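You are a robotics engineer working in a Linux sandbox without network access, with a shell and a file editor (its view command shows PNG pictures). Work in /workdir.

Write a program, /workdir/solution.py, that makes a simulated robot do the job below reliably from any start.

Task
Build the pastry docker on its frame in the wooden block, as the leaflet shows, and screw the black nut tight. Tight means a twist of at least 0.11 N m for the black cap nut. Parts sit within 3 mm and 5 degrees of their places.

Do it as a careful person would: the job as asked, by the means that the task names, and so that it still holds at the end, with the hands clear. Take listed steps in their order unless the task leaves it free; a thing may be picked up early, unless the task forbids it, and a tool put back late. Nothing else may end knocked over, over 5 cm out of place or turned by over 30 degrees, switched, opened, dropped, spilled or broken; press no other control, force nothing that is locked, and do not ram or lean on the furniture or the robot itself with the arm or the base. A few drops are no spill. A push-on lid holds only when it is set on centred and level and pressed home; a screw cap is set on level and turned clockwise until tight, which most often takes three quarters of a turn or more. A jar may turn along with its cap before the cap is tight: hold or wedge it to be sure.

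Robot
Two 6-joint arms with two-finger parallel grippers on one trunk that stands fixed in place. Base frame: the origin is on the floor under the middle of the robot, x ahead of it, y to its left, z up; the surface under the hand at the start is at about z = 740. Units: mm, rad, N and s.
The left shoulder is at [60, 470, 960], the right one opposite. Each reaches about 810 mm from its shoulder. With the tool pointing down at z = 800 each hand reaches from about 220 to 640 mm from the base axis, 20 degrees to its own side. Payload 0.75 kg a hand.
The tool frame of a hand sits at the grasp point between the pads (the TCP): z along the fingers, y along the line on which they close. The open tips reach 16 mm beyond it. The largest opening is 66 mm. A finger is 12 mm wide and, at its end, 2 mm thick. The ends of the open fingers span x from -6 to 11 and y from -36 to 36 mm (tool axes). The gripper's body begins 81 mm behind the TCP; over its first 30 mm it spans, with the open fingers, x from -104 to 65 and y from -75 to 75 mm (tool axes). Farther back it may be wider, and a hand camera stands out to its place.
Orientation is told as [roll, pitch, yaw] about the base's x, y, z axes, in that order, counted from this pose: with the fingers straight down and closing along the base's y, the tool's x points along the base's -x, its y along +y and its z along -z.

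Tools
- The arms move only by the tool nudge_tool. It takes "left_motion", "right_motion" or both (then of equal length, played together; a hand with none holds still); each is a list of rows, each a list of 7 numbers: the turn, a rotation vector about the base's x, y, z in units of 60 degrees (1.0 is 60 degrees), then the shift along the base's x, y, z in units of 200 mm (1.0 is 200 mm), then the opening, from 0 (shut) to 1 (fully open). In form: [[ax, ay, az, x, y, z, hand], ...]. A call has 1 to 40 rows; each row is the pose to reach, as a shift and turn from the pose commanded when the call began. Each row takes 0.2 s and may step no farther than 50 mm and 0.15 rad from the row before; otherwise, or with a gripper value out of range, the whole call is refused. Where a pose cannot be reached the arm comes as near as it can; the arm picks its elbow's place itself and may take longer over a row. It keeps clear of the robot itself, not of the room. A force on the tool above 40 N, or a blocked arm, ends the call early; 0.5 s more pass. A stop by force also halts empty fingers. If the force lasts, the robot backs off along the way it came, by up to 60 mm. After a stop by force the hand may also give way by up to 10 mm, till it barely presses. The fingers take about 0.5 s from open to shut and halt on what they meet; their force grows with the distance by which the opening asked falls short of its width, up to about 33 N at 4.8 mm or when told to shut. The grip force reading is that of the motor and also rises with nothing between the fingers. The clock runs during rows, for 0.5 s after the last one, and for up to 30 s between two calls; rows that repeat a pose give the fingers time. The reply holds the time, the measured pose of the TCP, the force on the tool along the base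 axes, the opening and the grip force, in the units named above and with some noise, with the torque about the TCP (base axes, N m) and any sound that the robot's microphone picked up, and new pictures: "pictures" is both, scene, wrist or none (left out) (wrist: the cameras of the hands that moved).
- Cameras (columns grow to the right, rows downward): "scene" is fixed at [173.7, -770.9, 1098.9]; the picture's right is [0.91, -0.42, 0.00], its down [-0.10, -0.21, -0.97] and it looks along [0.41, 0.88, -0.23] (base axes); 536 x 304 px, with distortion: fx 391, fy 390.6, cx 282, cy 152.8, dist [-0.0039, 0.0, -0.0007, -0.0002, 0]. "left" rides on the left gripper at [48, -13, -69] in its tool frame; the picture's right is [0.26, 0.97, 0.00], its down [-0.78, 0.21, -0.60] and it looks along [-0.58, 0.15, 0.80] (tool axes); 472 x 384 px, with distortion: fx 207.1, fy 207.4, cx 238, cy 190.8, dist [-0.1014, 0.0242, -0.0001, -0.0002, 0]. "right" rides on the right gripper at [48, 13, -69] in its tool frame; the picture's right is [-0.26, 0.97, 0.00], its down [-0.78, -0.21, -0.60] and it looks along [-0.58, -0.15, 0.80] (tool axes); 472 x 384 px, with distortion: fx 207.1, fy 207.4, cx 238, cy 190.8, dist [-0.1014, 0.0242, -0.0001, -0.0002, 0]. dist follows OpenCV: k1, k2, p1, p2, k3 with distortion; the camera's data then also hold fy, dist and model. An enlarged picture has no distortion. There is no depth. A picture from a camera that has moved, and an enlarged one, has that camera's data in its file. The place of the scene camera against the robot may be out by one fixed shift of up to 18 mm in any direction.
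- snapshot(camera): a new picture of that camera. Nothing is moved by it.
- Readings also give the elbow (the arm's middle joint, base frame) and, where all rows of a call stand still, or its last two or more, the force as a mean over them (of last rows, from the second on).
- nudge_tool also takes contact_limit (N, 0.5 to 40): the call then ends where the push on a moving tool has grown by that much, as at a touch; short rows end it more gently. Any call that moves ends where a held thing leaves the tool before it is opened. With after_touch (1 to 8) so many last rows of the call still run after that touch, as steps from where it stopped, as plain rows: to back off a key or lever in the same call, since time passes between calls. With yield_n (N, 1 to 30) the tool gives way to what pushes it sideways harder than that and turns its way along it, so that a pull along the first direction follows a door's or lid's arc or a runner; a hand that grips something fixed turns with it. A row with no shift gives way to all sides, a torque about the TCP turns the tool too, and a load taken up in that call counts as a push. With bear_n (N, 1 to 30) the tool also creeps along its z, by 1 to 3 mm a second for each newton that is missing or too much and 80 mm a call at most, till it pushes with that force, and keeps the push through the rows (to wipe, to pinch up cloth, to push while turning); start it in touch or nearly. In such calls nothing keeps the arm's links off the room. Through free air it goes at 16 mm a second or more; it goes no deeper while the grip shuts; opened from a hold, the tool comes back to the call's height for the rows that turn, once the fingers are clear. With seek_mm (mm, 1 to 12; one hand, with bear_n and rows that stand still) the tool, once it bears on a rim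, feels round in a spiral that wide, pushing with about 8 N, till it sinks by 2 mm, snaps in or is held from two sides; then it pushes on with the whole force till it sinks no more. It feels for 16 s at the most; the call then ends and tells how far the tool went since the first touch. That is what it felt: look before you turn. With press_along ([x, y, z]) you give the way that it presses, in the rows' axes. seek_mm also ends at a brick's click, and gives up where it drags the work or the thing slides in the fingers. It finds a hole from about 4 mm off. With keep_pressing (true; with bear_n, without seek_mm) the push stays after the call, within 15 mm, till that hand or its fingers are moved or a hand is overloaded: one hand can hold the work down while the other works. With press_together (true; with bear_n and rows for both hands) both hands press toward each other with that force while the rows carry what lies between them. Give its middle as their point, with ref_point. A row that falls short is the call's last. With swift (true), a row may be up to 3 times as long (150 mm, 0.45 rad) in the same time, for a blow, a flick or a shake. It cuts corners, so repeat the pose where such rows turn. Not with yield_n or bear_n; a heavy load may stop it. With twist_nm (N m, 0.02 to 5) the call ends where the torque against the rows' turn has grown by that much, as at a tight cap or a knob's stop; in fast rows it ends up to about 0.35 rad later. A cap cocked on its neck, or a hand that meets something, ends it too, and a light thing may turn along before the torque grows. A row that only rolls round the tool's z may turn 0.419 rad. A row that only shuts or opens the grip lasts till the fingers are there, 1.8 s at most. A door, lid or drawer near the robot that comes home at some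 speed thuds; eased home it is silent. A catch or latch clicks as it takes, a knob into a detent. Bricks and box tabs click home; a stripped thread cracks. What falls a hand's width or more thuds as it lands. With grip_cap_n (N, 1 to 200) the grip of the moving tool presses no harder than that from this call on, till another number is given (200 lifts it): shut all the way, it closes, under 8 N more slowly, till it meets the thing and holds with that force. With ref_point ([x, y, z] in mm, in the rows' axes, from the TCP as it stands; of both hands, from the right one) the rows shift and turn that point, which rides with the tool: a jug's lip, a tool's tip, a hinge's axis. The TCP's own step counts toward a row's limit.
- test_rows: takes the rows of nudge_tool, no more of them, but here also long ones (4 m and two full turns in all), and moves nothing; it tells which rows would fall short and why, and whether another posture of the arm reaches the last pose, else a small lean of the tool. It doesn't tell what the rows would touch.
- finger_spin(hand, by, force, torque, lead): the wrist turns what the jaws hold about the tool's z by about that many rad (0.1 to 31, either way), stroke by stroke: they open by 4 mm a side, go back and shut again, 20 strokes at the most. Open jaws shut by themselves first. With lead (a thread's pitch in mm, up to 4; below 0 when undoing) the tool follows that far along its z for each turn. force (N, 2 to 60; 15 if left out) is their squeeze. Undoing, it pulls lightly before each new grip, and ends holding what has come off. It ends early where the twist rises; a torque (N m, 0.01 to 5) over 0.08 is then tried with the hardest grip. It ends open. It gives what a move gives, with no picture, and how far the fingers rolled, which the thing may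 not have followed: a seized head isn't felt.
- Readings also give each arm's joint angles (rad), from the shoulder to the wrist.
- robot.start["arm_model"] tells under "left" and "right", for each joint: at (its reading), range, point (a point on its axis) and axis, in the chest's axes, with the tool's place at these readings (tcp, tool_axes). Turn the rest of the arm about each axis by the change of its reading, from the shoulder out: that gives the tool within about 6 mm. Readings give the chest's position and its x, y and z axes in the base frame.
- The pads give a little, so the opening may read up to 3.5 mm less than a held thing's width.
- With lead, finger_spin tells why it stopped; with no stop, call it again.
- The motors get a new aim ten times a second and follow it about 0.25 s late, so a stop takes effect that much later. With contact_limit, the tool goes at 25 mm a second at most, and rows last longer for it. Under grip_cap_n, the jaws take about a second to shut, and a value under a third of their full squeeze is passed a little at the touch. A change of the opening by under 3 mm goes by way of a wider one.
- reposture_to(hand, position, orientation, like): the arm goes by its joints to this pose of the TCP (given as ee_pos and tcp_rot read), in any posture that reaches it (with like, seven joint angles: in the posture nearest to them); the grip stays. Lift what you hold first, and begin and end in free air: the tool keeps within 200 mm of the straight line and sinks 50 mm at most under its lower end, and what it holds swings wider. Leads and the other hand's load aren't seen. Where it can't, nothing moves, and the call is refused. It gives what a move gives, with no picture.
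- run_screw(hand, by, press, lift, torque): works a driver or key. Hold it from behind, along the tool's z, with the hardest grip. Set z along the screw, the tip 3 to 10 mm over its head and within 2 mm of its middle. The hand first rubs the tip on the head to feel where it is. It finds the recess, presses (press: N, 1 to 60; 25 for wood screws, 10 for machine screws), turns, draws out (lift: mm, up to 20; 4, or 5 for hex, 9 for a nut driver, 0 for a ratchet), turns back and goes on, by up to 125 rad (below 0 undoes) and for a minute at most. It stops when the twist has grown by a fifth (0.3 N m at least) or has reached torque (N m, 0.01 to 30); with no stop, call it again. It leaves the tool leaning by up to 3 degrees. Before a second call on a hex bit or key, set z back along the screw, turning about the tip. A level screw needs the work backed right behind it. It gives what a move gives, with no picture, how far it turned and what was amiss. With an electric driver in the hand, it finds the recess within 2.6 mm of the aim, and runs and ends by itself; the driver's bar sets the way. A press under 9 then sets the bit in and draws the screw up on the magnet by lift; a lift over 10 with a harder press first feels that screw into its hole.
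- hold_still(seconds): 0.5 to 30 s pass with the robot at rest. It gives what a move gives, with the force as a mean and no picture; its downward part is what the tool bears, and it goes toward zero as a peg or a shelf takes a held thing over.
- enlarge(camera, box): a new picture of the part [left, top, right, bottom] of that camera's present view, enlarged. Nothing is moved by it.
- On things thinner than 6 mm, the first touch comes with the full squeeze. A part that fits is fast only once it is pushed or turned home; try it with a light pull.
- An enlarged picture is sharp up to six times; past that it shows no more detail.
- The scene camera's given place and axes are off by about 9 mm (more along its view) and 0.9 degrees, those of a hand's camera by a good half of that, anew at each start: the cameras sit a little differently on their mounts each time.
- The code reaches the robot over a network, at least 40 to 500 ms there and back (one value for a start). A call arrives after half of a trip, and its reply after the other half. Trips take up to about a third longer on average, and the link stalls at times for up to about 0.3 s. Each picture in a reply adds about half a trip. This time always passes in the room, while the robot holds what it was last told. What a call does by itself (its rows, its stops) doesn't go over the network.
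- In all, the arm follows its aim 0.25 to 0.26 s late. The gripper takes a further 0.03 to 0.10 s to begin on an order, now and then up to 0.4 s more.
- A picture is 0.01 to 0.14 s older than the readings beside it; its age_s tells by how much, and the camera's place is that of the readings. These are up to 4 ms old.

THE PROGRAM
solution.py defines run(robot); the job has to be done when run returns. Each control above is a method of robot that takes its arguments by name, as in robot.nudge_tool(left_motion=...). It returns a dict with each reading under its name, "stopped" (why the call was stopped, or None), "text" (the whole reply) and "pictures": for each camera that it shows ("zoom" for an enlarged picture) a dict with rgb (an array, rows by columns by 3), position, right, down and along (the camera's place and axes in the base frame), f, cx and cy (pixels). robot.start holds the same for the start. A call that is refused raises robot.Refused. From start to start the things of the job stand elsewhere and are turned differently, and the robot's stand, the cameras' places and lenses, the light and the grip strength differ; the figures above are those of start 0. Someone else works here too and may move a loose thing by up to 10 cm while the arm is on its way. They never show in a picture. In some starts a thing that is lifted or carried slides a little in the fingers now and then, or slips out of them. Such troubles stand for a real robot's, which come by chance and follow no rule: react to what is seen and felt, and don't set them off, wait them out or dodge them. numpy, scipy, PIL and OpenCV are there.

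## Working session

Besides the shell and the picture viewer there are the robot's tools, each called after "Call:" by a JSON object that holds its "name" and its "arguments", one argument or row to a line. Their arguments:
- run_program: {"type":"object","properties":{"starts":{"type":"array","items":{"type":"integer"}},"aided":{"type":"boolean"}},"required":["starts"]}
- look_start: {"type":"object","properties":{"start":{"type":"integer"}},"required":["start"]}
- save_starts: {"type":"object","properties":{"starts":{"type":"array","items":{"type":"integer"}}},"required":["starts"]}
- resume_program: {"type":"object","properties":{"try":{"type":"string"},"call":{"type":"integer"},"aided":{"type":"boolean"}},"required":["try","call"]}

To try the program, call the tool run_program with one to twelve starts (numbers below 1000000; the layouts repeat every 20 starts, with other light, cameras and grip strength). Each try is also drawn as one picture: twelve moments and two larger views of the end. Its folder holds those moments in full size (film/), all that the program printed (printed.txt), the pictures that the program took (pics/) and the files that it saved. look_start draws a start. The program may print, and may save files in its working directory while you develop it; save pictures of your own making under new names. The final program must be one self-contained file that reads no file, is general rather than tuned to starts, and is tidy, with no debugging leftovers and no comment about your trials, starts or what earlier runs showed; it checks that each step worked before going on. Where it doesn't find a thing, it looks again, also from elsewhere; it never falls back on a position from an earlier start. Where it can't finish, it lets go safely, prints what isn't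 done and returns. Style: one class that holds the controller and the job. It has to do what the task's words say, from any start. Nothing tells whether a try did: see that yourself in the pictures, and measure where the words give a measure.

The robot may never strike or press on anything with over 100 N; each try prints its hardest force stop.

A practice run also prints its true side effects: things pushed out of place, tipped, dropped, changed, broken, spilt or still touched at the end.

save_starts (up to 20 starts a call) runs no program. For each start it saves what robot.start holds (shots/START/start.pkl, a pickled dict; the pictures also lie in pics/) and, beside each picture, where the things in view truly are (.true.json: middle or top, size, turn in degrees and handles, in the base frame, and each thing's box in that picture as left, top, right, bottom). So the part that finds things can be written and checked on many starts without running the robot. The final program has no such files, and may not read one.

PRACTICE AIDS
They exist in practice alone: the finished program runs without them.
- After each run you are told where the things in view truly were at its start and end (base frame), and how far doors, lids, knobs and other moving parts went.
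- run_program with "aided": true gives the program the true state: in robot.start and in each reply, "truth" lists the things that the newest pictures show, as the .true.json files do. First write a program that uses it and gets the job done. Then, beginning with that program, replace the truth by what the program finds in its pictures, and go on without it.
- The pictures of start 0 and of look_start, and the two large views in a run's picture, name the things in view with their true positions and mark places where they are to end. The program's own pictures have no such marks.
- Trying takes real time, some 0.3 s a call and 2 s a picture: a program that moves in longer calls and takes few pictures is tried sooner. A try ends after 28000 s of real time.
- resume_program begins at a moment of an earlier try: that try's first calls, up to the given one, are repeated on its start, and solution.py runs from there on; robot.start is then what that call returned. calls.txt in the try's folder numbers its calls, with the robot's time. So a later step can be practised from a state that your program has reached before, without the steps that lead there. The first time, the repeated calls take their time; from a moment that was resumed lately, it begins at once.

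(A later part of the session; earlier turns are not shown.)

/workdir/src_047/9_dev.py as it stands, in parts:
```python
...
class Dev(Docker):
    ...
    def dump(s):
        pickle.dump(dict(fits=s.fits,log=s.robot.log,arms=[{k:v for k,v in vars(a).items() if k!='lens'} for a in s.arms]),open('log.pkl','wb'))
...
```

```bash
cd /workdir; sed -n 425,705p src/4_job.py
```

```text
    @staticmethod
    def seat(level):
        """How far below the tip the underside of the part at that level belongs."""
        return AXLE_LENGTH - 10.0 * level

    def axle_heading(self, kind):
        """The fingers' heading at the axle: clear of the frame's bend, or for the nut where its first stroke begins."""
        tip = self.tip.frame[:3, 3]
        heading = self.heading_to(self.builder, tip)
        if kind == "nut":
            return heading + 15 * DEG
        return heading + np.clip(wrapped(spin_to(tip, self.handle) - heading, np.pi), -20 * DEG, 20 * DEG)

    def over_tip(self, held, height):
        """The hand pose that has the held part upright at a height above the tip."""
        place = self.tip.frame[:3, 3] + UP * height
        return self.holding_at(held, place, self.axle_heading(ORDER[self.level]))

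    def from_tip(self, held):
        """The way from the axle's tip to the held part."""
        return (self.hand(self.builder) @ held)[:3, 3] - self.tip.frame[:3, 3]

    def sight_tip(self):
        """Measures the tip anew. Tells whether it was there.

        The tip is too small to tell its distance well, so its height is taken from the top wheel."""
        arm, (kind, depth) = self.builder, self.landmark()
        self.tip.sightings, height = [], self.tip.frame[2, 3]
        if not (self.sight(arm, self.tip, 6) or self.sight(arm, self.tip, 25)):
            return False
        if kind == "wheel":
            tip, eye = self.tip.frame[:3, 3], self.camera(arm)[:3, 3]
            found = self.measure(arm, kind, any_spin(kind, pose(tip - UP * depth)), 6)
            if found and abs(self.placed(arm, found)[2, 3] + depth - height) < 8:
                height = self.placed(arm, found)[2, 3] + depth
            self.note("tip rise", self.level, float(height - tip[2]), bool(found))
            self.tip.frame = shifted(self.tip.frame, (eye - tip) * (height - tip[2]) / (eye - tip)[2])
        return True

    def line_up(self, kind, held, touched):
        """Measures the tip and the held part from one pose. Gives the part's pose in the hand, or None.

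        A part that has touched the axle may hang on it, and is not carried off to look for the frame."""
        arm = self.builder
        self.travel(arm, self.over_tip(held, 40))
        if not self.holding(arm) or self.sight_tip() or touched:
            return self.check_held(arm, kind, held)
        self.set_down(arm, kind)
        self.find_axle()
        return None

    def hover(self, held):
        """Brings the held part to just above the tip, centred."""
        self.glide(self.builder, self.over_tip(held, 10))
        for _ in range(5):
            self.glide(self.builder, self.over_tip(held, 3.5), pace=4)
            way = self.from_tip(held)
            if np.hypot(*way[:2]) < 0.9 or way[2] < -1:
                break

    def slip_on(self, held, enough):
        """Lowers the held part lightly on the tip. Tells whether it sank by enough."""
        self.hover(held)
        miss = np.zeros(3)
        for depth in (5, 9):
            self.glide(self.builder, shifted(self.over_tip(held, -depth), -miss), pace=3, free=False)
            way = self.from_tip(held)
            if way[2] < -enough:
                return True
            miss[:2] = way[:2]
        return False

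    def thread(self, kind, held):
        """Puts the held part on the axle, lowers it to its seat and lets go. Tells whether it got there."""
        arm = self.builder
        for attempt in range(8):
            held = self.line_up(kind, held, attempt > 0)
            if held is None:
                break
            if self.slip_on(held, 3.5):
                self.glide(arm, self.over_tip(held, -13), pace=6, free=False)
                seen = self.check_held(arm, kind, held, 22 * DEG)
                if seen is not None and np.hypot(*self.from_tip(seen)[:2]) < 5.5 and self.from_tip(seen)[2] < -6:
                    held = shifted(held, carry(seen, 5 * UP) - carry(held, 5 * UP))
                    self.glide(arm, self.over_tip(held, 1 - self.seat(self.level)), pace=10, free=False)
                    self.release(arm, kind, self.tip.frame[2, 3] + 30)
                    return True
        return False

    def overlook_stack(self, side):
        """Takes the builder's empty hand above the tip, swung by side, from where its camera sees the stack."""
        axes = leaning(self.axle_heading("wheel") + side, LEAN)
        self.travel(self.builder, pose(self.tip.frame[:3, 3] + UP * 30, axes))

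    def seated(self, kind, depth):
        """Whether a part of that kind is seen on the axle, that far below the tip."""
        arm = self.builder
        for side in (0, 25, -25):
            if side or np.linalg.norm(gap(self.hand(arm), self.tip.frame)[:2]) > 15:
                self.overlook_stack(side * DEG)
            if side and kind != "nut":
                self.tip.sightings = []
                self.sight(arm, self.tip, 12)
            place = self.tip.frame[:3, 3] - UP * depth
            found = self.measure(arm, kind, any_spin(kind, pose(place)), 5, (4, 0.02))
            if found:
                miss = self.placed(arm, found)[:3, 3] - place
                if np.hypot(*miss[:2]) < 8 and abs(miss[2]) < 4.5:
                    return True
        return False

    def lost_at_axle(self, kind):
        """Frees the builder's hand after a failure. Tells whether the part had left it over the axle."""
        arm = self.builder
        lost = not self.holding(arm) and np.linalg.norm(gap(self.hand(arm), self.tip.frame)[:2]) < 40
        self.set_down(arm, kind)
        return lost

    def stack(self, kind):
        """Puts the next wheel or spacer on the axle and sees that it sits at its place."""
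        for _ in range(6):
            threaded = self.thread(kind, self.fetch(kind))
            if (threaded or self.lost_at_axle(kind)) and self.seated(kind, self.seat(self.level)):
                return
            if threaded:
                raise RuntimeError(f"a {kind} went on the axle but is not seen at its place")
        raise RuntimeError(f"a {kind} would not go on the axle")

    # ---- the nut

    def nut_grasp(self, place, side):
        """The hand pose on the nut, swung about the axle by side (counterclockwise from above).

        The arm does not reach the axle with its fingers upright, so the leaning hand swings round it."""
        heading = self.heading_to(self.builder, place) + side
        return pose(place + turn(UP * heading) @ [3.0, 0, 5.5], leaning(heading, STROKE_LEAN))

    def nut_is_on(self, held):
        """Whether the held nut has sunk over the tip, or else proves to have caught its thread higher up.

        That is tried by a slight lift. Unless the top wheel is seen to stay behind, the hand goes back down."""
        arm, (kind, depth) = self.builder, self.landmark()
        seen, start = self.check_held(arm, "nut", held, 20 * DEG), self.hand(arm)
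        way = self.from_tip(held if seen is None else seen)
        if not self.holding(arm) or way[2] < -2.2 and np.hypot(*way[:2]) < 5:
            return self.holding(arm)
        for lift in (7, 10, 13):
            self.glide(arm, shifted(start, UP * lift), pace=4, free=False)
            if gap(start, self.hand(arm))[2] > 6:
                break
        place = self.tip.frame[:3, 3] - UP * depth
        found = self.measure(arm, kind, any_spin(kind, pose(place + UP * 3)), 8, (6, 0.02), in_view=0.8)
        caught = found is None or np.linalg.norm(self.placed(arm, found)[:3, 3] - place) > 3.3
        self.note("pull", gap(start, self.hand(arm))[:3], found and self.placed(arm, found)[:3, 3] - place)
        if caught:
            self.glide(arm, start, pace=4, free=False)
        return caught

    def start_nut(self, held):
        """Sets the held nut on the tip and gives it a first stroke under a light push. Tells whether it is on."""
        arm = self.builder
        for attempt in range(8):
            held = self.line_up("nut", held, attempt > 0)
            if held is None:
                break
            if (self.slip_on(held, 2.0) or self.nut_is_on(held)) and self.holding(arm):
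                place = self.tip.frame[:3, 3] - UP * (NUT_SET_ON + 4)
                self.glide(arm, self.holding_at(held, place, self.axle_heading("nut") - 45 * DEG), pace=14, free=False)
                if self.nut_is_on(held):
                    return True
        return False

    def regrip_nut(self, place, side, force):
        """Opens, swings back to a side, measures the nut and grips it. Gives its place, or None if it is gone."""
        arm = self.builder
        for back_off in (0, 10, 25, 10):
            self.set_opening(arm, WIDTH["nut"] + 14)
            self.glide(arm, shifted(self.nut_grasp(place, side), UP * back_off), pace=33)
            found = self.measure(arm, "nut", [pose(place)], 5, (6, 0.01))
            miss = self.placed(arm, found)[:3, 3] - place if found else None
            if miss is None or np.hypot(*miss[:2]) > 12 or abs(miss[2]) > 5:
                continue
            place = place + miss
            if np.abs(gap(self.hand(arm), self.nut_grasp(place, side))[:3]).max() > 2.5:
                self.settle(arm, self.nut_grasp(place, side), (2.0, 2.0), 3)
            self.note("nut from tip", place - self.tip.frame[:3, 3])
            if abs(self.set_opening(arm, 0, grip_cap_n=force) - WIDTH["nut"]) < 4:
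                self.tip.frame[:2, 3] = place[:2]
                return place
        return None

    def twist(self):
        """The clockwise twist that the builder's motors read."""
        self.note("twist", self.reading[self.builder.name + "_torque"], self.reading[self.builder.name + "_wrist_force"])
        return self.reading[self.builder.name + "_torque"][2]

    def tighten(self, place, idle):
        """Turns the gripped nut on by small steps. Gives the twist that it bears beyond the idle reading."""
        twists = [0.0]
        for side in np.arange(17, -14, -3) * DEG:
            if self.glide(self.builder, self.nut_grasp(place, side), pace=5, free=False):
                break
            twists.append(self.twist() - idle)
            if twists[-1] > AIMED_TWIST and twists[-2] > TIGHT or min(twists[-5:]) > 1.3 * TIGHT:
                return np.mean(twists[-2:])
        return 0.0

    def screw(self):
        """Turns the nut down stroke by stroke until it is tight. Tells whether it stayed on the axle."""
        arm, place = self.builder, self.tip.frame[:3, 3] - UP * NUT_SET_ON
        idle, resisted = [0.0], False
        for stroke in range(40):
            place = self.regrip_nut(place, 20 * DEG if resisted else STROKE, FULL_GRIP if resisted else 20)
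            if place is None:
                return False
            if resisted:
                twist, resisted = self.tighten(place, np.median(idle)), False
                if twist > TIGHT:
                    print(f"The nut bears a twist of {twist:.2f} N m.")
                    return True
            else:
                end = shifted(self.nut_grasp(place, -STROKE), -UP * (2 if stroke < 3 else 0))
                resisted = self.glide(arm, end, pace=33, free=False, twist_nm=0.13)
                if not resisted:
                    idle.append(self.twist())
                    resisted = idle[-1] > np.median(idle) + TIGHT or stroke > 28
        raise RuntimeError("the nut does not get tight")

    def fit_nut(self):
        """Puts the nut on, screws it tight and sees that it is home."""
        arm = self.builder
        for _ in range(5):
            if self.start_nut(self.fetch("nut")) or self.lost_at_axle("nut") and self.seated("nut", NUT_SET_ON):
                tight = self.screw()
                self.release(arm, "nut", self.tip.frame[2, 3] + 30)
                if tight and self.seated("nut", NUT_HOME):
                    return
                if tight:
                    raise RuntimeError("the nut is tight but not seen at its place")
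            self.set_opening(arm, FULL_OPENING, grip_cap_n=FULL_GRIP)
        raise RuntimeError("the nut would not go on the axle")

    # ---- the job

    def build(self):
        for arm in self.arms:
            self.regain_aim(arm)
        for arm in (self.helper, self.builder):
            self.learn_arm(arm)
        self.find_axle()
        for kind in ORDER:
            if kind == "nut":
                self.fit_nut()
            else:
                self.stack(kind)
            self.level += 1
            self.note("=== LEVEL", self.level)

    def clear_away(self):
        """Lets go of whatever is held, safely, and takes the hand away from the work."""
        arm = self.working
        if arm is None:
            return
        kind = ORDER[min(self.level, len(ORDER) - 1)]
        if self.holding(arm) and self.near_frame(self.hand(arm)[:3, 3], 12) and \
                self.hand(arm)[2, 3] < self.tip.frame[2, 3] + 6:
            self.release(arm, kind, self.tip.frame[2, 3] + 30)
        elif self.holding(arm):
            self.set_down(arm, kind)
        self.park(arm)

    def run(self):
        try:
            self.build()
            print("The docker is built and its nut is tight.")
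        except Exception as trouble:
            print(f"Not done: {trouble}. Still to fit: {', '.join(ORDER[self.level:])}.")
        try:
            self.clear_away()
        except self.robot.Refused as trouble:
            print(f"Not done: the hand could not be taken clear ({trouble}).")
```

```bash
cd /workdir; cat src/3_ctrl.py; cat src/9_dev.py; cat x8.py; cat mk.sh
```

```text
# ------------------------------------------------------------------------------------------- robot

class Docker:
    """The controller and the job. Hand poses are those of the point between the fingers' ends."""

    def __init__(self, robot):
        self.robot = robot
        self.reading = robot.start
        self.arms = [self.new_arm(name) for name in ("left", "right")]
        self.builder, self.helper = self.arms
        self.working = None
        self.spotted, self.rejected, self.astray = [], [], False
        self.tip = self.handle = None
        self.level = self.knocks = self.cramped = 0

    # ---- arms

    def new_arm(self, name):
        """The model of an arm and its camera, not yet calibrated."""
        start = self.robot.start
        model, lens = start["arm_model"][name], start["pictures"][name]
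        chest = pose(start["chest position"], np.array(start["chest axes"]).T)
        tool = pose(model["tcp"], Rotation.from_matrix(np.array(model["tool_axes"]).T).as_matrix())
        arm = SimpleNamespace(
            name=name, lens=lens, home=chest @ tool @ pose(FINGERTIPS), home_joints=np.array(model["at"])[JOINTS],
            points=carry(chest, model["point"])[JOINTS], axes=unit(np.array(model["axis"])[JOINTS] @ chest[:3, :3].T),
            offsets=np.zeros(6), camera_twist=np.zeros(3), things=[], calibrated=False,
            aim=None, push=np.zeros(6), extra_lag=np.zeros((2, 6)), opening=FULL_OPENING)
        arm.shoulder, arm.joints = arm.points[1], arm.home_joints
        arm.wrist = carry(inverse(arm.home), arm.points[4])
        arm.nominal_mount = inverse(self.read_pose(arm)) @ self.camera_pose(lens)
        arm.mount = arm.nominal_mount
        return arm

    def read_pose(self, arm):
        axes = Rotation.from_euler("xyz", self.reading[arm.name + "_tcp_rot"]).as_matrix() @ TOOL_DOWN
        return pose(self.reading[arm.name + "_ee_pos"], axes) @ pose(FINGERTIPS)

    def take(self, reading):
        """Keeps a reply as the present state of the arms."""
        self.reading = reading
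        for arm in self.arms:
            arm.joints = solve_joints(arm, self.read_pose(arm), np.array(reading[arm.name + "_joint angles"])[JOINTS])

    def hand(self, arm, joints=None):
        """Where the hand truly is, as far as the calibration tells."""
        return chain(arm, (arm.joints if joints is None else joints) + arm.offsets)[0]

    def heading_to(self, arm, point):
        """The fingers' usual heading at a point: away from the shoulder, or square to the stand."""
        return 0.0 if by_stand(point) else spin_to(arm.shoulder, point)

    def lag(self, arm, joints, push):
        """How far each joint's aim has to lead it: by its sag, and by its friction the way it is pushed."""
        reach = np.linalg.norm((chain(arm, joints)[0][:3, 3] - arm.shoulder)[:2])
        sag = np.array([0, -3.8e-5 * reach, -0.010, 0, -0.001, 0])
        return sag + push * FRICTION + (arm.extra_lag[0] * (1 - push) + arm.extra_lag[1] * (1 + push)) / 2

    def regain_aim(self, arm):
        """Gives the arm a known aim at its present place; all rows are counted from the aim."""
        arm.push = np.zeros(6)
        arm.aim = chain(arm, arm.joints + self.lag(arm, arm.joints, arm.push))[0] @ pose(-FINGERTIPS)
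        angles = Rotation.from_matrix(arm.aim[:3, :3] @ TOOL_DOWN).as_euler("xyz")
        self.take(self.robot.reposture_to(hand=arm.name, position=arm.aim[:3, 3].tolist(), orientation=angles.tolist(),
                                          like=list(self.reading[arm.name + "_joint angles"])))

    def send(self, arm, aims, **options):
        """Plays tool aims as rows. Tells whether they ended early."""
        for first in range(0, len(aims), 40):
            batch, rows = aims[first:first + 40], []
            for aim in batch:
                change = gap(arm.aim, aim)
                rows.append([*(change[3:] / (60 * DEG)), *(change[:3] / 200), arm.opening / FULL_OPENING])
            self.take(self.robot.nudge_tool(**{arm.name + "_motion": np.array(rows).tolist()}, **options))
            arm.aim = batch[-1]
            self.astray |= arm.opening == 0 and not self.holding(arm)
            self.knocks += any(word in str(self.reading["stopped"]) for word in ("force on the tool", "blocked"))
            strayed = np.linalg.norm(gap(self.read_pose(arm), arm.aim @ pose(FINGERTIPS))[:3]) > 40
            if self.reading["stopped"] or strayed or "out of reach" in self.reading["text"]:
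                self.regain_aim(arm)
                return True
        return False

    def glide(self, arm, *goals, pace=26.0, free=True, **options):
        """Moves the hand along straight lines through the goals, at about pace mm a row.

        Each joint's aim leads it by its lag. In free air, what is then missed improves the lags."""
        if arm.opening == 0 and not self.holding(arm):
            self.set_opening(arm, FULL_OPENING)
        start, path = self.hand(arm), []
        for goal in goals:
            change = gap(start, goal)
            count = int(max(np.linalg.norm(change[:3]), 250 * np.linalg.norm(change[3:])) / pace) + 1
            path += [between(start, goal, k / count) for k in range(1, count + 1)]
            start = goal
        last = path[-2] if len(path) > 1 else self.hand(arm)
        path[-1:] = [between(last, start, share) for share in (0.65, 0.92, 1.0)]
        joints, aims = arm.joints, [arm.aim]
        for step in path:
            wanted = solve_joints(arm, within_reach(arm, step), joints + arm.offsets) - arm.offsets
            arm.push, joints = np.clip(arm.push + (wanted - joints) / 0.0005, -1, 1), wanted
            aim = chain(arm, joints + self.lag(arm, joints, arm.push))[0] @ pose(-FINGERTIPS)
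            count = int((np.linalg.norm(gap(aims[-1], aim).reshape(2, 3), axis=1) / (48, 0.14)).max()) + 1
            aims += [between(aims[-1], aim, k / count) for k in range(1, count + 1)]
        stopped = self.send(arm, aims[1:], **options)
        if free and not stopped:
            shares = np.array([1 - arm.push, 1 + arm.push]) / 2
            arm.extra_lag = np.clip(arm.extra_lag + 0.2 * shares * (joints - arm.joints), -0.015, 0.015)
        return stopped

    def settle(self, arm, goal, within, tries=5):
        """Glides to a pose and corrects until the hand is within (across, in height) mm of it."""
        for _ in range(tries):
            if self.glide(arm, goal):
                break
            miss = gap(self.hand(arm), goal)
            self.note("settle", miss[:3], miss[3:] / DEG)
            if np.hypot(miss[0], miss[1]) < within[0] and abs(miss[2]) < within[1]:
                return True
        return False

    def holding(self, arm):
        """Whether the shut fingers hold a part, and not nothing or the thin axle."""
        return arm.opening == 0 and self.reading[arm.name + "_grip_width"] > 7

    def set_opening(self, arm, opening, **options):
        """Opens or shuts the fingers. Gives the width that they come to."""
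        arm.opening = float(np.clip(opening, 0, FULL_OPENING))
        self.send(arm, [arm.aim] * 2, **options)
        return self.reading[arm.name + "_grip_width"]

    # ---- cameras

    @staticmethod
    def camera_pose(picture):
        axes = np.c_[picture["right"], picture["down"], picture["along"]]
        return pose(picture["position"], Rotation.from_matrix(axes).as_matrix())

    def camera(self, arm, joints=None):
        return self.hand(arm, joints) @ pose(0, turn(arm.camera_twist)) @ arm.mount

    def as_view(self, arm, picture, joints):
        bend = picture.get("dist", (0.0, 0.0))
        return SimpleNamespace(rgb=np.float32(picture["rgb"]), frame=self.camera(arm, joints), joints=joints,
                               f=picture["f"], centre=np.array([picture["cx"], picture["cy"]]), k1=bend[0], k2=bend[1])

    def look(self, arm, point=None, radius=None):
        """A picture of the hand's camera: all of it, or enlarged to show radius mm around a point."""
        if point is None:
            picture = self.robot.snapshot(camera=arm.name)["pictures"][arm.name]
        else:
            whole = self.as_view(arm, arm.lens, arm.joints)
            size = np.array(whole.rgb.shape[1::-1])
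            pixels = project(whole, point + radius * np.r_[whole.frame[:3, :2].T, -whole.frame[:3, :2].T])
            half = size * np.clip((np.ptp(pixels, axis=0) / size).max(), 1 / 6, 0.9) / 2
            middle = np.clip(project(whole, point), half, size - half)
            box = np.r_[middle - half, middle + half].round().astype(int).tolist()
            picture = self.robot.enlarge(camera=arm.name, box=box)["pictures"]["zoom"]
        read = self.camera_pose(picture) @ inverse(arm.nominal_mount)
        return self.as_view(arm, picture, solve_joints(arm, read, arm.joints))

    def find_camera(self, arm):
        """Measures how the camera sits on its mount, by the open fingers that it sees."""
        hand = self.hand(arm)
        view = self.look(arm, hand[:3, 3], 45)
        fingers, score = locate(view, "fingers", [hand], 14, (20, 0.002))
        self.seen(view, "fingers", fingers, score)
        if score > GOOD_FIT["fingers"]:
            arm.mount = shifted(arm.mount, -carry(inverse(hand), fingers[:3, 3]))
        return score > GOOD_FIT["fingers"]

    def viewpoint(self, arm, point, distance, side=0.0, lean=None):
        """A hand pose from which the camera sees a point at that distance, clear of the fingers."""
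        axes = leaning(self.heading_to(arm, point) + side, usual_lean(point) if lean is None else lean)
        sight_line = distance * unit(np.array([-0.25, -arm.mount[1, 3] / distance, 1]))
        return pose(point - axes @ (arm.mount[:3, 3] + sight_line), axes)

    def note(self, *words):
        pass

    def seen(self, view, kind, frame, score):
        pass

    def measure(self, arm, kind, guesses, slack, spread=(20, 0.01), in_view=1.0):
        """Enlarges a thing near its guessed poses. Gives the joint angles and its pose before the camera, or None."""
        middle = carry(guesses[0], [0, 0, HEIGHT.get(kind, -10) / 2])
        view = self.look(arm, middle, WIDTH.get(kind, 18) / 2 + slack + 4)
        frame, score = locate(view, kind, guesses, slack, spread)
        self.seen(view, kind, frame, score)
        return (view.joints, inverse(view.frame) @ frame) if score > in_view * GOOD_FIT[kind] else None

    def placed(self, arm, found):
        """The pose in the room of what was measured."""
        return self.camera(arm, found[0]) @ found[1]

    def sight(self, arm, thing, slack):
        """Measures a resting thing anew and lets that improve the calibration. Tells whether it was there."""
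        spread = (20, 0.15 if thing.kind == "wheel" else 0.01)
        guesses = [thing.frame] if thing.sightings and slack < 8 else any_spin(thing.kind, thing.frame)
        found = self.measure(arm, thing.kind, guesses, slack, spread)
        if found is None:
            return False
        frame = self.placed(arm, found)
        if arm.calibrated and np.linalg.norm(gap(thing.frame, frame)[:3]) > 4:
            thing.sightings = []
        if not arm.calibrated or tilt_of(frame) < 2 * DEG:
            if not thing.sightings:
                arm.things.append(SimpleNamespace(kind=thing.kind, sightings=thing.sightings))
            thing.sightings.append(found)
            if thing.kind == "wheel" or len(thing.sightings) > 1:
                self.calibrate(arm)
        thing.frame = self.placed(arm, found)
        return True

    def calibrate(self, arm):
        """Fits the joints' offsets and the camera's twist so that things seen stay put and wheels lie level."""
        usual = DEG * np.array([0.1, 2, 2, 4, 4, 4, 0.5, 0.5, 0.5])

        def misses(values):
            arm.offsets, arm.camera_twist = values[:6], values[6:]
            found = [values / usual]
            for thing in arm.things:
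                frames = np.array([self.placed(arm, found) for found in thing.sightings])
                if len(frames) > 1:
                    found.append((frames[:, :3, 3] - frames[:, :3, 3].mean(0)) / (0.35, 0.35, 0.5))
                if len(frames) and thing.kind == "wheel":
                    spins = wrapped(np.array([spin_of(frame) - spin_of(frames[0]) for frame in frames]), PITCH)
                    found += [frames[:, :2, 2] / (0.15 * DEG), (spins - spins.mean()) / (0.25 * DEG)]
            return np.concatenate([np.ravel(miss) for miss in found])

        fit = least_squares(misses, np.r_[arm.offsets, arm.camera_twist], x_scale=usual, loss="soft_l1",
                            f_scale=2.0, ftol=1e-3, max_nfev=25)
        arm.offsets, arm.camera_twist = fit.x[:6], fit.x[6:]
        self.note("calibration", fit.x / DEG, "rms", float(np.sqrt(np.mean(fit.fun ** 2))))


import pickle, time
from PIL import Image
np.set_printoptions(precision=2, suppress=True, linewidth=220)
LOG=[]
def log(*w):
    if not LOG: LOG.append(open('log.txt','w'))
    print(*w,file=LOG[0],flush=True)
class Spy:
    def __init__(s, robot):
        s.robot=robot; s.start=robot.start; s.Refused=robot.Refused; s.n=0; s.t=0; s.truth=robot.start.get('truth'); s.log=[]
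    def __getattr__(s, name):
        def f(**k):
            r=getattr(s.robot,name)(**k); s.n+=1; s.t=r.get('time',s.t)
            if r.get('truth'): s.truth=r['truth']
            s.log.append((s.n,name,k,{a:b for a,b in r.items() if a not in('pictures','text')}))
            if r.get('stopped'): log('  [%d] STOPPED'%s.n,name,r['stopped'])
            extra=[l for l in r['text'].split('\n') if not l.startswith(('time','left_','right_','chest','left joints','right joints')) and 'it has an f' not in l and l.strip()] if name not in('snapshot',) else []
            if extra: log('  [%d] %s:'%(s.n,name),' | '.join(extra)[:400])
            return r
        return f
class Dev(Docker):
    def __init__(s, robot):
        s.fits=[]
        super().__init__(Spy(robot))
    def note(s,*w):
        if w[0]=='=== LEVEL': s.save('level%d'%w[1])
        log('[%d %.0fs]'%(s.robot.n,s.robot.t),*[round(x,2) if isinstance(x,float) else x for x in w])
    def seen(s,view,kind,frame,score):
        s.note('seen',kind,frame[:3,3],'axis',np.degrees(frame[:2,2]),'score',float(score))
        if kind in WIDTH: s.true(kind,frame[:3,3])
        s.fits.append(dict(n=s.robot.n,kind=kind,frame=frame,score=score,cam=view.frame,joints=view.joints,f=view.f,centre=view.centre))
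        im=np.clip(view.rgb,0,255).astype('uint8').copy(); Image.fromarray(im).save('raw_%03d.png'%s.robot.n)
        _,px,_,_,outer=traced(view,kind,frame)
        for u,o in zip(px,outer): cv2.circle(im,tuple(np.round(np.clip(u,-99,999)).astype(int)),0 if kind=='tip' else 1,(0,255,0) if o else (0,120,255),-1)
        cv2.putText(im,'%d %s %.2f'%(s.robot.n,kind,score),(4,376),0,.6,(255,255,255),1)
        Image.fromarray(im).save('fit_%03d_%s.jpg'%(s.robot.n,kind),quality=88)
    def from_tip(s,held):
        w=super().from_tip(held); s.note('from tip',w); return w
    def dump(s):
        pickle.dump(dict(fits=s.fits,log=s.robot.log,arms=[{k:v for k,v in vars(a).items() if k!='lens'} for a in s.arms]),open('log.pkl','wb'))
    def save(s,tag):
        for a in s.arms: a.lens={k:(v if k!='rgb' else np.zeros(v.shape,'uint8')) for k,v in a.lens.items()}
        st={k:v for k,v in vars(s).items() if k not in('robot','fits','reading')}
        open('state_%03d_%s.z'%(s.robot.n,tag),'wb').write(zlib.compress(pickle.dumps((s.robot.n,st))))
    def true(s,kind,near=None):
        c=[t for t in (s.robot.truth or []) if kind in t['name']]
        if c:
            near=s.hand(s.builder)[:3,3] if near is None else near
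            t=min(c,key=lambda t:np.linalg.norm(np.array(t['centre'])-near)); s.note('   TRUE',t['name'],t['centre'],'tilt',t.get('tilt'),'yaw',t.get('yaw'))
import zlib,base64
def restore(robot,blob):
    d=Dev.__new__(Dev); d.fits=[]; d.robot=Spy(robot)
    d.robot.n,st=pickle.loads(zlib.decompress(base64.b64decode(blob))); vars(d).update(st)
    d.take(robot.start if 'left_ee_pos' in robot.start else d.robot.hold_still(seconds=.5)); return d
def run(robot):
    d=Dev(robot)
    try: d.run()
    finally: d.dump()
#!/bin/bash
cat src/[1-8]*.py src/9_dev.py > solution.py
if [ -n "$2" ]; then echo "BLOB='$(base64 -w0 $2)'" >> solution.py; fi
cat $1 >> solution.py
python -c "import solution"
```

```bash
cd /workdir; ls runs | sed 's/_start.*//' | sort | uniq -c | tail -30; ls runs/047_start100 | head; cat t35.py | head -50
```

```text
     12 018
     12 019
     12 020
     10 021
     12 022
      1 023
      8 024
      6 025
      5 026
     12 027
      6 028
     12 029
      1 030
      1 031
      6 032
      6 033
      6 034
     12 035
      1 036
      1 037
      2 038
      2 039
      6 040
      6 041
      3 042
      5 043
      3 044
     12 045
      3 046
     12 047
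calls.txt
film
film.png
pics
printed.txt
solution.py
import final_045 as S
from final_045 import *
from PIL import Image
import json,glob,sys,collections
from multiprocessing import Pool
old=S.colour_cue
def new(view,kind):
    rgb = cv2.GaussianBlur(view.rgb, (0, 0), 0.6)
    red, green, blue = np.log(np.moveaxis(rgb / np.percentile(rgb[..., 0], 75), -1, 0) + 0.04)
    return red + 0.7*blue - 1.7*green, np.geomspace(0.14, 0.9, 10), 0.08
def job(f):
    J=json.load(open(f[:-3]+'json')); J=J.get('camera',J) if isinstance(J.get('camera'),dict) else J
    v=SimpleNamespace(rgb=np.float32(Image.open(f).convert('RGB')),frame=Docker.camera_pose(J),f=J['f'],centre=np.array([J['cx'],J['cy']]),k1=J['dist'][0],k2=J['dist'][1])
    out=[]
    for cue in (old,new):
        S.colour_cue=cue
        out.append([p for p in spot_parts(v,'spacer') if 160<p[0]<740])
    A,B=out
    lost=[p for p in A if all(np.linalg.norm(p-q)>10 for q in B)]; gain=[p for p in B if all(np.linalg.norm(p-q)>10 for q in A)]
    def crop(p):
        u=project(v,p+5*UP).round().astype(int); im=np.pad(v.rgb,((60,60),(60,60),(0,0)))
        return im[u[1]+36:u[1]+84,u[0]+36:u[0]+84].astype('uint8')
    return len(A),[crop(p) for p in lost],[crop(p) for p in gain]
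if __name__=='__main__':
    F=sorted(glob.glob('runs/0*/pics/*t.png'))
    R=Pool(8).map(job,F)
    lost=[c for r in R for c in r[1]]; gain=[c for r in R for c in r[2]]
    print(len(F),sum(r[0] for r in R),'lost',len(lost),'gain',len(gain))
    T=lost+[np.zeros((48,48,3),'uint8')]*(24-len(lost)%24)+gain[::max(1,len(gain)//200)]
    T=[t for t in T if t.shape==(48,48,3)]; T+=[T[0]*0]*(-len(T)%24)
    Image.fromarray(np.vstack([np.hstack(T[i:i+24]) for i in range(0,len(T),24)])).save('m.png')
```

```bash
cd /workdir; sed -n 1,75p src/1_geom.py; cat fin.py; cat ed.py
```

```text
"""Builds the pastry docker: wheels and spacers in turn onto the axle, then the cap nut, screwed tight.

The arms are soft and their readings are off by several degrees, so all fine work is measured with
the hand cameras: outlines of the parts are fitted to enlarged pictures, and the same fits calibrate
the arms as the job goes on. Lengths are in mm, angles in rad.
"""
from types import SimpleNamespace

import cv2
import numpy as np
from scipy.ndimage import map_coordinates, maximum_filter
from scipy.optimize import least_squares
from scipy.spatial.transform import Rotation

DEG = np.pi / 180
UP = np.array([0.0, 0.0, 1.0])
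TOOL_DOWN = np.diag([-1.0, 1.0, -1.0])
TABLE_Z = 740.0

# The leaflet's order, and the parts' measures. A part's origin is the middle of its underside.
ORDER = ("wheel", "spacer", "wheel", "spacer", "wheel", "spacer", "wheel", "nut")
WIDTH = {"wheel": 51.0, "spacer": 19.0, "nut": 26.0}
HEIGHT = {"wheel": 10.0, "spacer": 10.0, "nut": 17.0}
GRIP_HEIGHT = {"wheel": 3.0, "spacer": 3.8, "nut": 6.0}
GOOD_FIT = {"wheel": 0.38, "spacer": 0.38, "nut": 0.48, "tip": 0.52, "collar": 0.55, "fingers": 0.6,
            "fallen wheel": 0.5}
PITCH = 30 * DEG
FALLEN = 45 * DEG
AXLE_LENGTH = 81.5
HANDLE_HEIGHT, BLOCK_HEIGHT = 78.0, 28.0

# The nut: how far below the tip its underside lies when set on and when home, the swing of the hand
# to each side in a stroke, and the twists (N m) that it must have and that are aimed at.
NUT_SET_ON, NUT_HOME = 3.5, 9.5
STROKE = 50 * DEG
STROKE_LEAN = 31 * DEG
TIGHT, AIMED_TWIST = 0.11, 0.23

# Weights of red, green and blue that make a part brighter than whatever lies behind it.
TINT = {"wheel": (-0.75, 0.0, 1.0), "spacer": (0.7, -1.0, 0.0), "nut": (-0.6, -0.6, 0.3),
        "collar": (-0.9, 0.0, 1.0), "tip": (-0.9, 0.0, 1.0), "fingers": (-0.5, -0.3, 0.0)}

# The arms: the joints that move, how far friction holds each behind its aim, and where the fingers end.
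JOINTS = [0, 1, 3, 4, 5, 6]
FRICTION = np.array([0.0046, 0.0135, 0.007, 0.0025, 0.003, 0.005])
FINGERTIPS = np.array([3.4, 0.0, 16.0])
FULL_OPENING = 66.0
GENTLE_GRIP, FULL_GRIP = 6, 200
ARM_LENGTH, WRIST_REACH, WRIST_BEND = 606.0, 584.0, 0.17

# The fingers' usual lean and how far from the shoulder they work with it; then the same at full stretch.
LEAN, REACH = 24 * DEG, 675.0
FAR_LEAN, FAR_REACH = 49 * DEG, 770.0

# The front and top of the robot's stand. Close to it the fingers lean the other way, to keep the hand off it.
STAND_X, STAND_TOP, STAND_LEAN = 170.0, 835.0, -20 * DEG

# The gripper's wide rail, its core and its open fingers, each as two corners of a box, from the fingers' ends.
BODY = np.array([[[-40, -75, -130], [35, 75, -90]], [[-100, -35, -300], [50, 35, -90]],
                 [[-14, -45, -40], [10, 45, -10]]])


# ---------------------------------------------------------------------------------------- geometry

def turn(vector):
    return cv2.Rodrigues(np.array(vector, float))[0]


def turn_of(matrix):
    return Rotation.from_matrix(matrix).as_rotvec()


def unit(vector):
    return vector / np.maximum(np.linalg.norm(vector, axis=-1, keepdims=True), 1e-9)

import glob,re,ast
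src=''.join(open(f).read() for f in sorted(glob.glob('src/[1-8]*.py')))
src=src.replace('''    def note(self, *words):
        pass

    def seen(self, view, kind, frame, score):
        pass

''','')
src=re.sub(r'(?m)^ *self\.(note|seen)\(.*\n','',src)
src=src.rstrip('\n')+'\n\n\ndef run(robot):\n    Docker(robot).run()\n'
open('solution.py','w').write(src)
tree=ast.parse(src)
names=[n.name for n in ast.walk(tree) if isinstance(n,ast.FunctionDef)]
names+=[t.id for n in tree.body if isinstance(n,ast.Assign) for T in n.targets for t in ast.walk(T) if isinstance(t,ast.Name)]
print('unused',[n for n in names if len(re.findall(r'\b%s\b'%n,src))<2])
print('long',[(i+1,len(l)) for i,l in enumerate(src.split('\n')) if len(l)>120])
print(len(src.split('\n')),'lines')
def sub(f,a,b,n=1):
    s=open(f).read(); assert a in s,(f,a); open(f,'w').write(s.replace(a,b) if n==0 else s.replace(a,b,n))
def cut(f,a,b,new):
    s=open(f).read(); i=s.index(a); j=s.index(b,i); open(f,'w').write(s[:i]+new+s[j:])
g,v,b,c,j='src/1_geom.py','src/2_vision.py','src/2b_blobs.py','src/3_ctrl.py','src/4_job.py'
```

```bash
cd /workdir; cat > an7.py <<'E'
import glob,re,pickle,numpy as np
np.set_printoptions(precision=1,suppress=True,linewidth=200)
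rows=[]
for f in sorted(glob.glob('runs/0[2-4]*/log.txt')):
    seq=[];allseq=[]
    for l in open(f):
        m=re.match(r'\[(\d+) \d+s\] from tip \[(.*)\]',l)
        if m: seq.append((int(m[1]),np.array(m[2].split(),float)))
        elif 'seen' in l:
            if seq: allseq.append(seq)
            seq=[]
    for s in allseq:
        # hover entries: until xy<0.9 or z<-1 or 5
        if len(s)<2 or s[0][1][2]<-3 or s[0][0]==s[1][0]: continue
        k=0
        for k,(n,w) in enumerate(s[:5]):
            if np.hypot(*w[:2])<0.9 or w[2]<-1: break
        if k+1>=len(s): continue
        rows.append((f,s[:k+1],s[k+1:]))
print(len(rows))
import collections
for nh in range(1,6):
    R=[r for r in rows if len(r[1])==nh]
    if not R: continue
    d=np.array([r[2][0][1]-r[1][-1][1] for r in R]); h=np.array([r[1][-1][1] for r in R]); e=np.array([r[2][0][1] for r in R])
    print(nh,len(R),'two',sum(len(r[2])>1 for r in R),'fail',sum(r[2][-1][1][2]>-2.0 for r in R),'hover',h.mean(0),h.std(0),'end',e.mean(0),e.std(0))
for r in rows:
    if len(r[2])>1: print(r[0][5:-8],r[1][0][0],*[w for n,w in r[1]],'|',*[w for n,w in r[2]]) if r[2][-1][1][2]>-3.5 else None
pickle.dump(rows,open('/tmp/rows.pkl','wb'))
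E
python an7.py
```

```text
519
1 273 two 53 fail 9 hover [0.  0.  3.3] [0.4 0.4 1.3] end [ 0.4 -0.  -4.3] [1.  0.6 2. ]
2 111 two 24 fail 10 hover [0.  0.  2.7] [0.4 0.4 1.3] end [ 0.4 -0.  -4.4] [1.1 0.8 2.5]
3 57 two 11 fail 3 hover [0.1 0.  3.2] [0.4 0.4 1.3] end [ 0.3 -0.  -4.6] [1.  0.7 2.1]
4 32 two 10 fail 4 hover [-0.1 -0.   2.9] [1.  0.5 2.4] end [ 0.6 -0.2 -3.9] [1.7 0.7 2.6]
5 46 two 19 fail 11 hover [0.6 0.5 3.6] [2.7 2.1 3. ] end [ 1.5  0.5 -2.9] [3.7 3.4 4.2]
020_start28 266 [ 0.2 -0.8  4.3] | [ 1.5 -1.6 -0.6] [ 0.6 -1.8 -0.7]
021_start33 422 [ 1.  -2.5  2.5] [0.5 1.1 1.7] [0.6 1.3 1.9] [ 0.2 -2.9  2.6] [-0.8  1.2  1.6] | [ 1.9 -0.7 -1.4] [ 1.1 -1.7 -1.5]
021_start33 461 [ 1.  -0.9  2.5] [ 0.4 -0.5  2.5] | [ 4.  -2.6  0.3] [-1.6 -2.6  0.3]
021_start35 195 [-0.5  1.3  3.6] [-0.4  0.1  2.9] | [-0.  -0.6 -0.6] [ 1.8  0.1 -1.6]
021_start35 203 [-1.4  0.1  1.7] [-0.7 -0.5  1.9] | [ 0.3  0.3 -0.8] [ 1.3  0.  -1.1]
021_start35 267 [0.5 0.5 2.6] | [ 2.5 -0.3  0.5] [ 0.7 -0.2  0.4]
021_start35 274 [0.8 1.6 3.8] [-0.1  1.4  0.8] [-1.   1.1  0.6] [-0.2  1.   1.1] [0.7 0.2 4.7] | [ 2.3 -1.   0.7] [ 1.3 -1.6  0.8]
021_start35 285 [ 0.7 -0.1  3.8] | [ 3.4 -1.1  1. ] [-0.5 -1.2  0.7]
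021_start35 395 [-1.1  0.8  1.6] [-1.   0.6  0.5] [ 1.  -0.7  3.9] [ 0.8 -0.3  3. ] | [ 2.7 -0.9 -0.6] [-0.  -0.7 -0.5]
021_start39 110 [0.  1.  3.4] [0.7 0.  2. ] | [ 2.3 -1.1 -0.9] [ 0.6 -0.9 -1. ]
021_start39 118 [ 0.8 -1.   1. ] [-0.6 -0.8 -0.3] [-2.   1.6  1.1] [-1.1  1.3  2.5] [-0.1  0.1  4.2] | [ 1.8 -1.2  0.1] [ 3.4 -1.6 -0.1]
028_start10 191 [-1.5  1.  -0.1] [ 0.8 -1.   6.6] [-2.2  0.4 -0.5] [ 0.5 -0.8  4. ] [1.1 0.7 2.6] | [ 2.7 -0.5  0.9] [ 0.7 -0.6  0.8]
030_start70 149 [1.  0.9 3.5] [-0.2  0.3  3.9] | [ 1.2 -0.4 -1. ] [ 2.  -0.1 -1.7]
030_start70 305 [-0.4 -0.9  2.4] [-1.5 -0.5  2.4] [-0.5 -0.8  2.6] [-0.6 -0.3  4.1] | [ 3.3 -0.2  2.2] [ 2.9 -0.8  2.3]
030_start70 316 [ 0.7 -0.1  4.3] | [ 4.9 -0.6  1.3] [-1.  -0.5  1.4]
033_start11 312 [-1.2  0.9  2. ] [-0.4  1.6  1.9] [ 0.3 -1.8  5. ] [-0.8  1.6  0.8] [-0.6 -0.4  2.4] | [ 1.1 -0.3 -0.5] [ 2.  -1.  -1.6]
033_start11 325 [12.8  4.3 21.2] [11.6  5.8 19.8] [11.7  7.9 18.2] [13.2  7.6 17.1] [13.6 11.  13.9] | [19.5 21.   3.9] [17.1 12.2  6.3]
033_start12 202 [ 3.7 -3.7  9.4] [ 2.1 -2.6  4.7] [ 0.2 -1.2  1.5] [ 0.2 -1.   1.5] [ 0.3 -0.2  1.4] | [ 1.9 -1.6 -0.2] [ 2.1 -1.2 -0.1]
033_start12 214 [ 0.4 -2.   4.5] [ 0.9 -1.7  4.1] [1.6 1.4 3.3] [ 0.4 -0.5  3. ] | [ 2.2 -1.9  0.2] [ 1.2 -1.2  0. ]
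033_start12 366 [1.3 0.9 3.9] [-0.1  0.9  2.5] [-0.5 -0.   2.5] | [ 0.3 -0.6 -0.8] [ 1.7  0.1 -3.3]
033_start12 379 [ 1.1 -0.2  3.9] [-0.5 -0.6  2.1] | [ 1.3 -1.7  1. ] [ 3.8 -1.3  0.6]
033_start12 389 [11.3  2.2 23.7] [10.8  4.1 22.2] [10.5  6.5 20.4] [11.3  8.1 18.5] [11.3  8.2 18.1] | [15.2  8.6 16.4] [11.7 12.5 12.9]
033_start5 191 [0.9 0.8 3.6] [0.2 0.9 1.9] [-0.3  0.1  2.6] | [ 2.2 -1.4  0.3] [-0.7 -1.1  0.1]
033_start5 323 [-2.6  2.3  0.3] [-0.7 -0.3  3.7] | [ 3.  -1.6  0.4] [ 0.5 -1.3 -0. ]
033_start5 344 [0.8 0.8 2.9] [0.  0.6 2.5] | [ 3.  -0.8  0.3] [ 0.6 -0.8  0. ]
033_start70 239 [ 0.2 -0.1  4.3] | [ 1.1 -0.3 -1.1] [ 1.7 -0.2 -1.6]
033_start70 318 [ 2.3 -2.5  5.8] [ 0.5 -1.5  5. ] [ 0.4 -1.4  5. ] [ 0.6 -1.4  5. ] [ 0.9 -1.1  5. ] | [ 3.7 -1.5  0.1] [-0.5 -1.5  0.1]
033_start70 330 [ 1.2 -1.5  4.9] [-0.2 -1.2  4.5] [-0.1 -0.8  5.4] | [ 4.  -0.3 -1.6] [ 1.1 -0.1 -2.2]
033_start70 384 [-0.6  0.7  2.2] [ 0.9 -0.3  2.2] [ 0.4 -0.1  2.7] | [ 3.1 -1.1  0.9] [-0.2 -0.8  0.7]
033_start70 416 [-0.2 -0.   4.2] | [ 4.1 -1.   0.5] [-0.6 -1.1  0.8]
034_start12 308 [-0.6  0.8  1.8] [0.2 0.7 1.9] | [ 1.7 -1.   1.2] [ 1.8 -1.   1.2]
034_start12 321 [ 0.1 -0.1  2.6] | [ 2.1 -0.8 -0.5] [-0.3  0.3 -2.9]
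034_start16 305 [-0.8  0.5  2. ] [ 0.6 -0.9  3.2] [-0.  -0.3  3.2] | [ 1.7 -1.  -0.2] [ 1.2 -0.4 -3. ]
034_start17 242 [-1.4  1.6  0.5] [ 1.1 -1.   3.6] [-1.3  0.7 -0.2] [-0.2  0.8  4.1] | [ 2.7 -1.2 -0. ] [ 0.3 -1.9  0.1]
034_start17 374 [-0.7  0.6  6.4] | [ 4.2 -1.7  6.5] [ 3.9 -0.9  6.1]
034_start17 387 [ 1.9 -1.9  6.5] [ 1.9 -1.6  6.3] [ 1.8 -1.4  6.2] [ 1.5 -1.4  6.3] [ 1.7 -1.2  6.1] | [ 4.8 -2.4  6.3] [ 0.6 -0.5  6.1]
034_start17 404 [ 1.5 -1.7  6. ] [-0.2  0.   6. ] | [ 3.1 -0.9  5.8] [ 4.  -0.7  5.7]
034_start18 296 [-0.1 -1.4  3.3] [ 1.1 -1.4  3.9] [0.3 0.6 2.2] | [ 1.9 -0.2 -0.3] [ 2.9 -1.  -0.3]
038_start84 57 [0.5 0.6 4.4] | [ 3.6 -0.7  0.7] [-0.  -0.5  0.5]
038_start84 64 [0.7 0.9 3.9] [-0.8  1.1  0.7] [1.1 0.1 2. ] [-1.   0.   1.5] [ 0.5 -0.5  5.5] | [ 4.6 -0.2  1. ] [ 0.8 -0.4  0.9]
038_start84 75 [1.2 0.4 4. ] [0.1 1.1 1.4] [-0.9  0.1  3.1] [ 0.  -0.8  3.4] | [ 4.  -0.7  0.4] [-3.3  0.5 -3.2]
040_start2 293 [ 0.2 -0.8  4.4] | [ 3.7 -1.9 -0.6] [-1.3 -1.6 -0.7]
```

```bash
cd /workdir; cat runs/047_start100/printed.txt | head; sed -n 50,80p runs/047_start100/calls.txt | cut -c1-170; ls runs/047_start100/pics | head -60 | tr '\n' ' '
```

```text
Not done: the frame's axle was not found. Still to fit: wheel, spacer, wheel, spacer, wheel, spacer, wheel, nut.
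50 69.2 s nudge_tool
51 70.4 s nudge_tool
52 70.5 s enlarge
53 74.9 s nudge_tool
54 75.0 s enlarge
55 75.2 s enlarge
56 76.9 s nudge_tool
57 78.3 s nudge_tool
58 79.5 s nudge_tool
59 81.1 s nudge_tool
60 83.3 s nudge_tool
61 84.8 s nudge_tool
62 85.6 s reposture_to
63 87.0 s nudge_tool
64 88.3 s nudge_tool
65 88.4 s enlarge
66 90.7 s nudge_tool
67 90.8 s enlarge
68 91.1 s enlarge
69 94.2 s nudge_tool
70 94.3 s enlarge
71 94.5 s enlarge
72 98.2 s nudge_tool
73 98.3 s snapshot
74 101.9 s nudge_tool
75 102.0 s snapshot
76 102.3 s enlarge
77 102.7 s enlarge
78 108.1 s nudge_tool
79 109.5 s nudge_tool
80 109.6 s enlarge
000_left.json 000_left.png 000_right.json 000_right.png 000_scene.json 000_scene.png 005_zoom.json 005_zoom.png 007_right.json 007_right.png 008_zoom.json 008_zoom.png 010_zoom.json 010_zoom.png 013_zoom.json 013_zoom.png 015_zoom.json 015_zoom.png 018_zoom.json 018_zoom.png 020_zoom.json 020_zoom.png 023_right.json 023_right.png 027_zoom.json 027_zoom.png 029_left.json 029_left.png 030_zoom.json 030_zoom.png 032_zoom.json 032_zoom.png 035_zoom.json 035_zoom.png 037_zoom.json 037_zoom.png 040_zoom.json 040_zoom.png 042_zoom.json 042_zoom.png 045_left.json 045_left.png 047_left.json 047_left.png 050_zoom.json 050_zoom.png 051_zoom.json 051_zoom.png 053_left.json 053_left.png 054_zoom.json 054_zoom.png 058_zoom.json 058_zoom.png 063_zoom.json 063_zoom.png 065_zoom.json 065_zoom.png 066_zoom.json 066_zoom.png 
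```

```bash
cd /workdir; grep -h "pull" runs/0[34]*/log.txt | head -30; grep -n -A14 "^\[330 " runs/033_start70/log.txt | grep -v calib | cut -c1-170 | head -40
```

```text
[315 589s] pull [-1.49  1.72  5.48] [-0.61  1.38  5.33]
[322 601s] pull [-1.01  0.77  8.17] [-0.23 -0.23  7.99]
[315 563s] pull [0.35 1.33 6.78] [-1.15  0.27  0.03]
[328 579s] pull [-1.29  0.81  4.97] [-1.09  1.06  5.11]
[335 592s] pull [-0.54  0.77  6.6 ] [ 0.32 -1.34  5.17]
[313 614s] pull [-0.35 -0.83  7.19] [-0.54 -0.37 -0.12]
[325 630s] pull [-1.42  0.12  6.77] [ 1.13 -0.09  6.69]
[332 643s] pull [-1.11  0.98  6.06] [0.27 0.13 5.93]
[361 702s] pull [-0.75 -0.09  5.71] [ 0.89 -1.04  5.04]
[368 715s] pull [-0.41  0.26  6.3 ] None
[381 736s] pull [ 0.46 -1.85  8.57] [ 1.03 -0.67 -5.04]
[398 761s] pull [-0.06  0.64  7.49] [ 3.03 -1.2  -4.45]
[413 782s] pull [-1.8   2.36  3.35] [ 2.26  2.46 -9.17]
[304 556s] pull [-0.11 -0.76 12.  ] [ 0.26  0.16 -0.25]
[315 570s] pull [-0.87  0.58  8.28] [-0.96 -0.11  0.08]
[329 590s] pull [0.36 0.73 7.78] [ 1.96 -1.75  5.88]
[305 573s] pull [0.13 0.35 6.48] [-0.4   0.33 -0.71]
[317 589s] pull [-0.41  0.08  9.09] [-0.68 -0.72 -0.45]
[330 610s] pull [-0.62  0.33  6.05] [ 1.59 -2.67  4.38]
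350:[330 598s] from tip [ 1.23 -1.54  4.86]
351-[331 600s] from tip [-0.18 -1.25  4.46]
352-[332 601s] from tip [-0.08 -0.76  5.37]
353-[333 603s] from tip [ 4.04 -0.27 -1.65]
354-[334 605s] from tip [ 1.13 -0.09 -2.17]
355-[336 606s] seen tip [542.19  65.09 868.03] axis [-0.94 -0.15] score 0.88
356-[337 606s] seen wheel [542.78  65.71 826.7 ] axis [-0.7   0.04] score 0.59
357-[337 606s]    TRUE spiked wheel [541.0, 65.0, 829.0] tilt 1 yaw -90.0
358-[337 606s] tip rise 6 0.17 True
359-[338 606s] seen wheel [541.68  64.24 902.66] axis [ 11.66 -19.17] score 0.69
360-[338 606s]    TRUE spiked wheel [542.0, 62.0, 904.0] tilt 23 yaw -93.0
361-[338 606s] held [9.13 0.36 2.33] axis [-0.74 -0.01 -0.68] width 49.7
362-  [339] STOPPED nudge_tool stopped in row 9 (left hand): the held thing left the tool; the commanded pose is now the measured one
363-  [339] nudge_tool: stopped in row 9 (left hand): the held thing left the tool; the commanded pose is now the measured one
364-[344 620s] scan [('wheel', [450.0, 31.0])]
```

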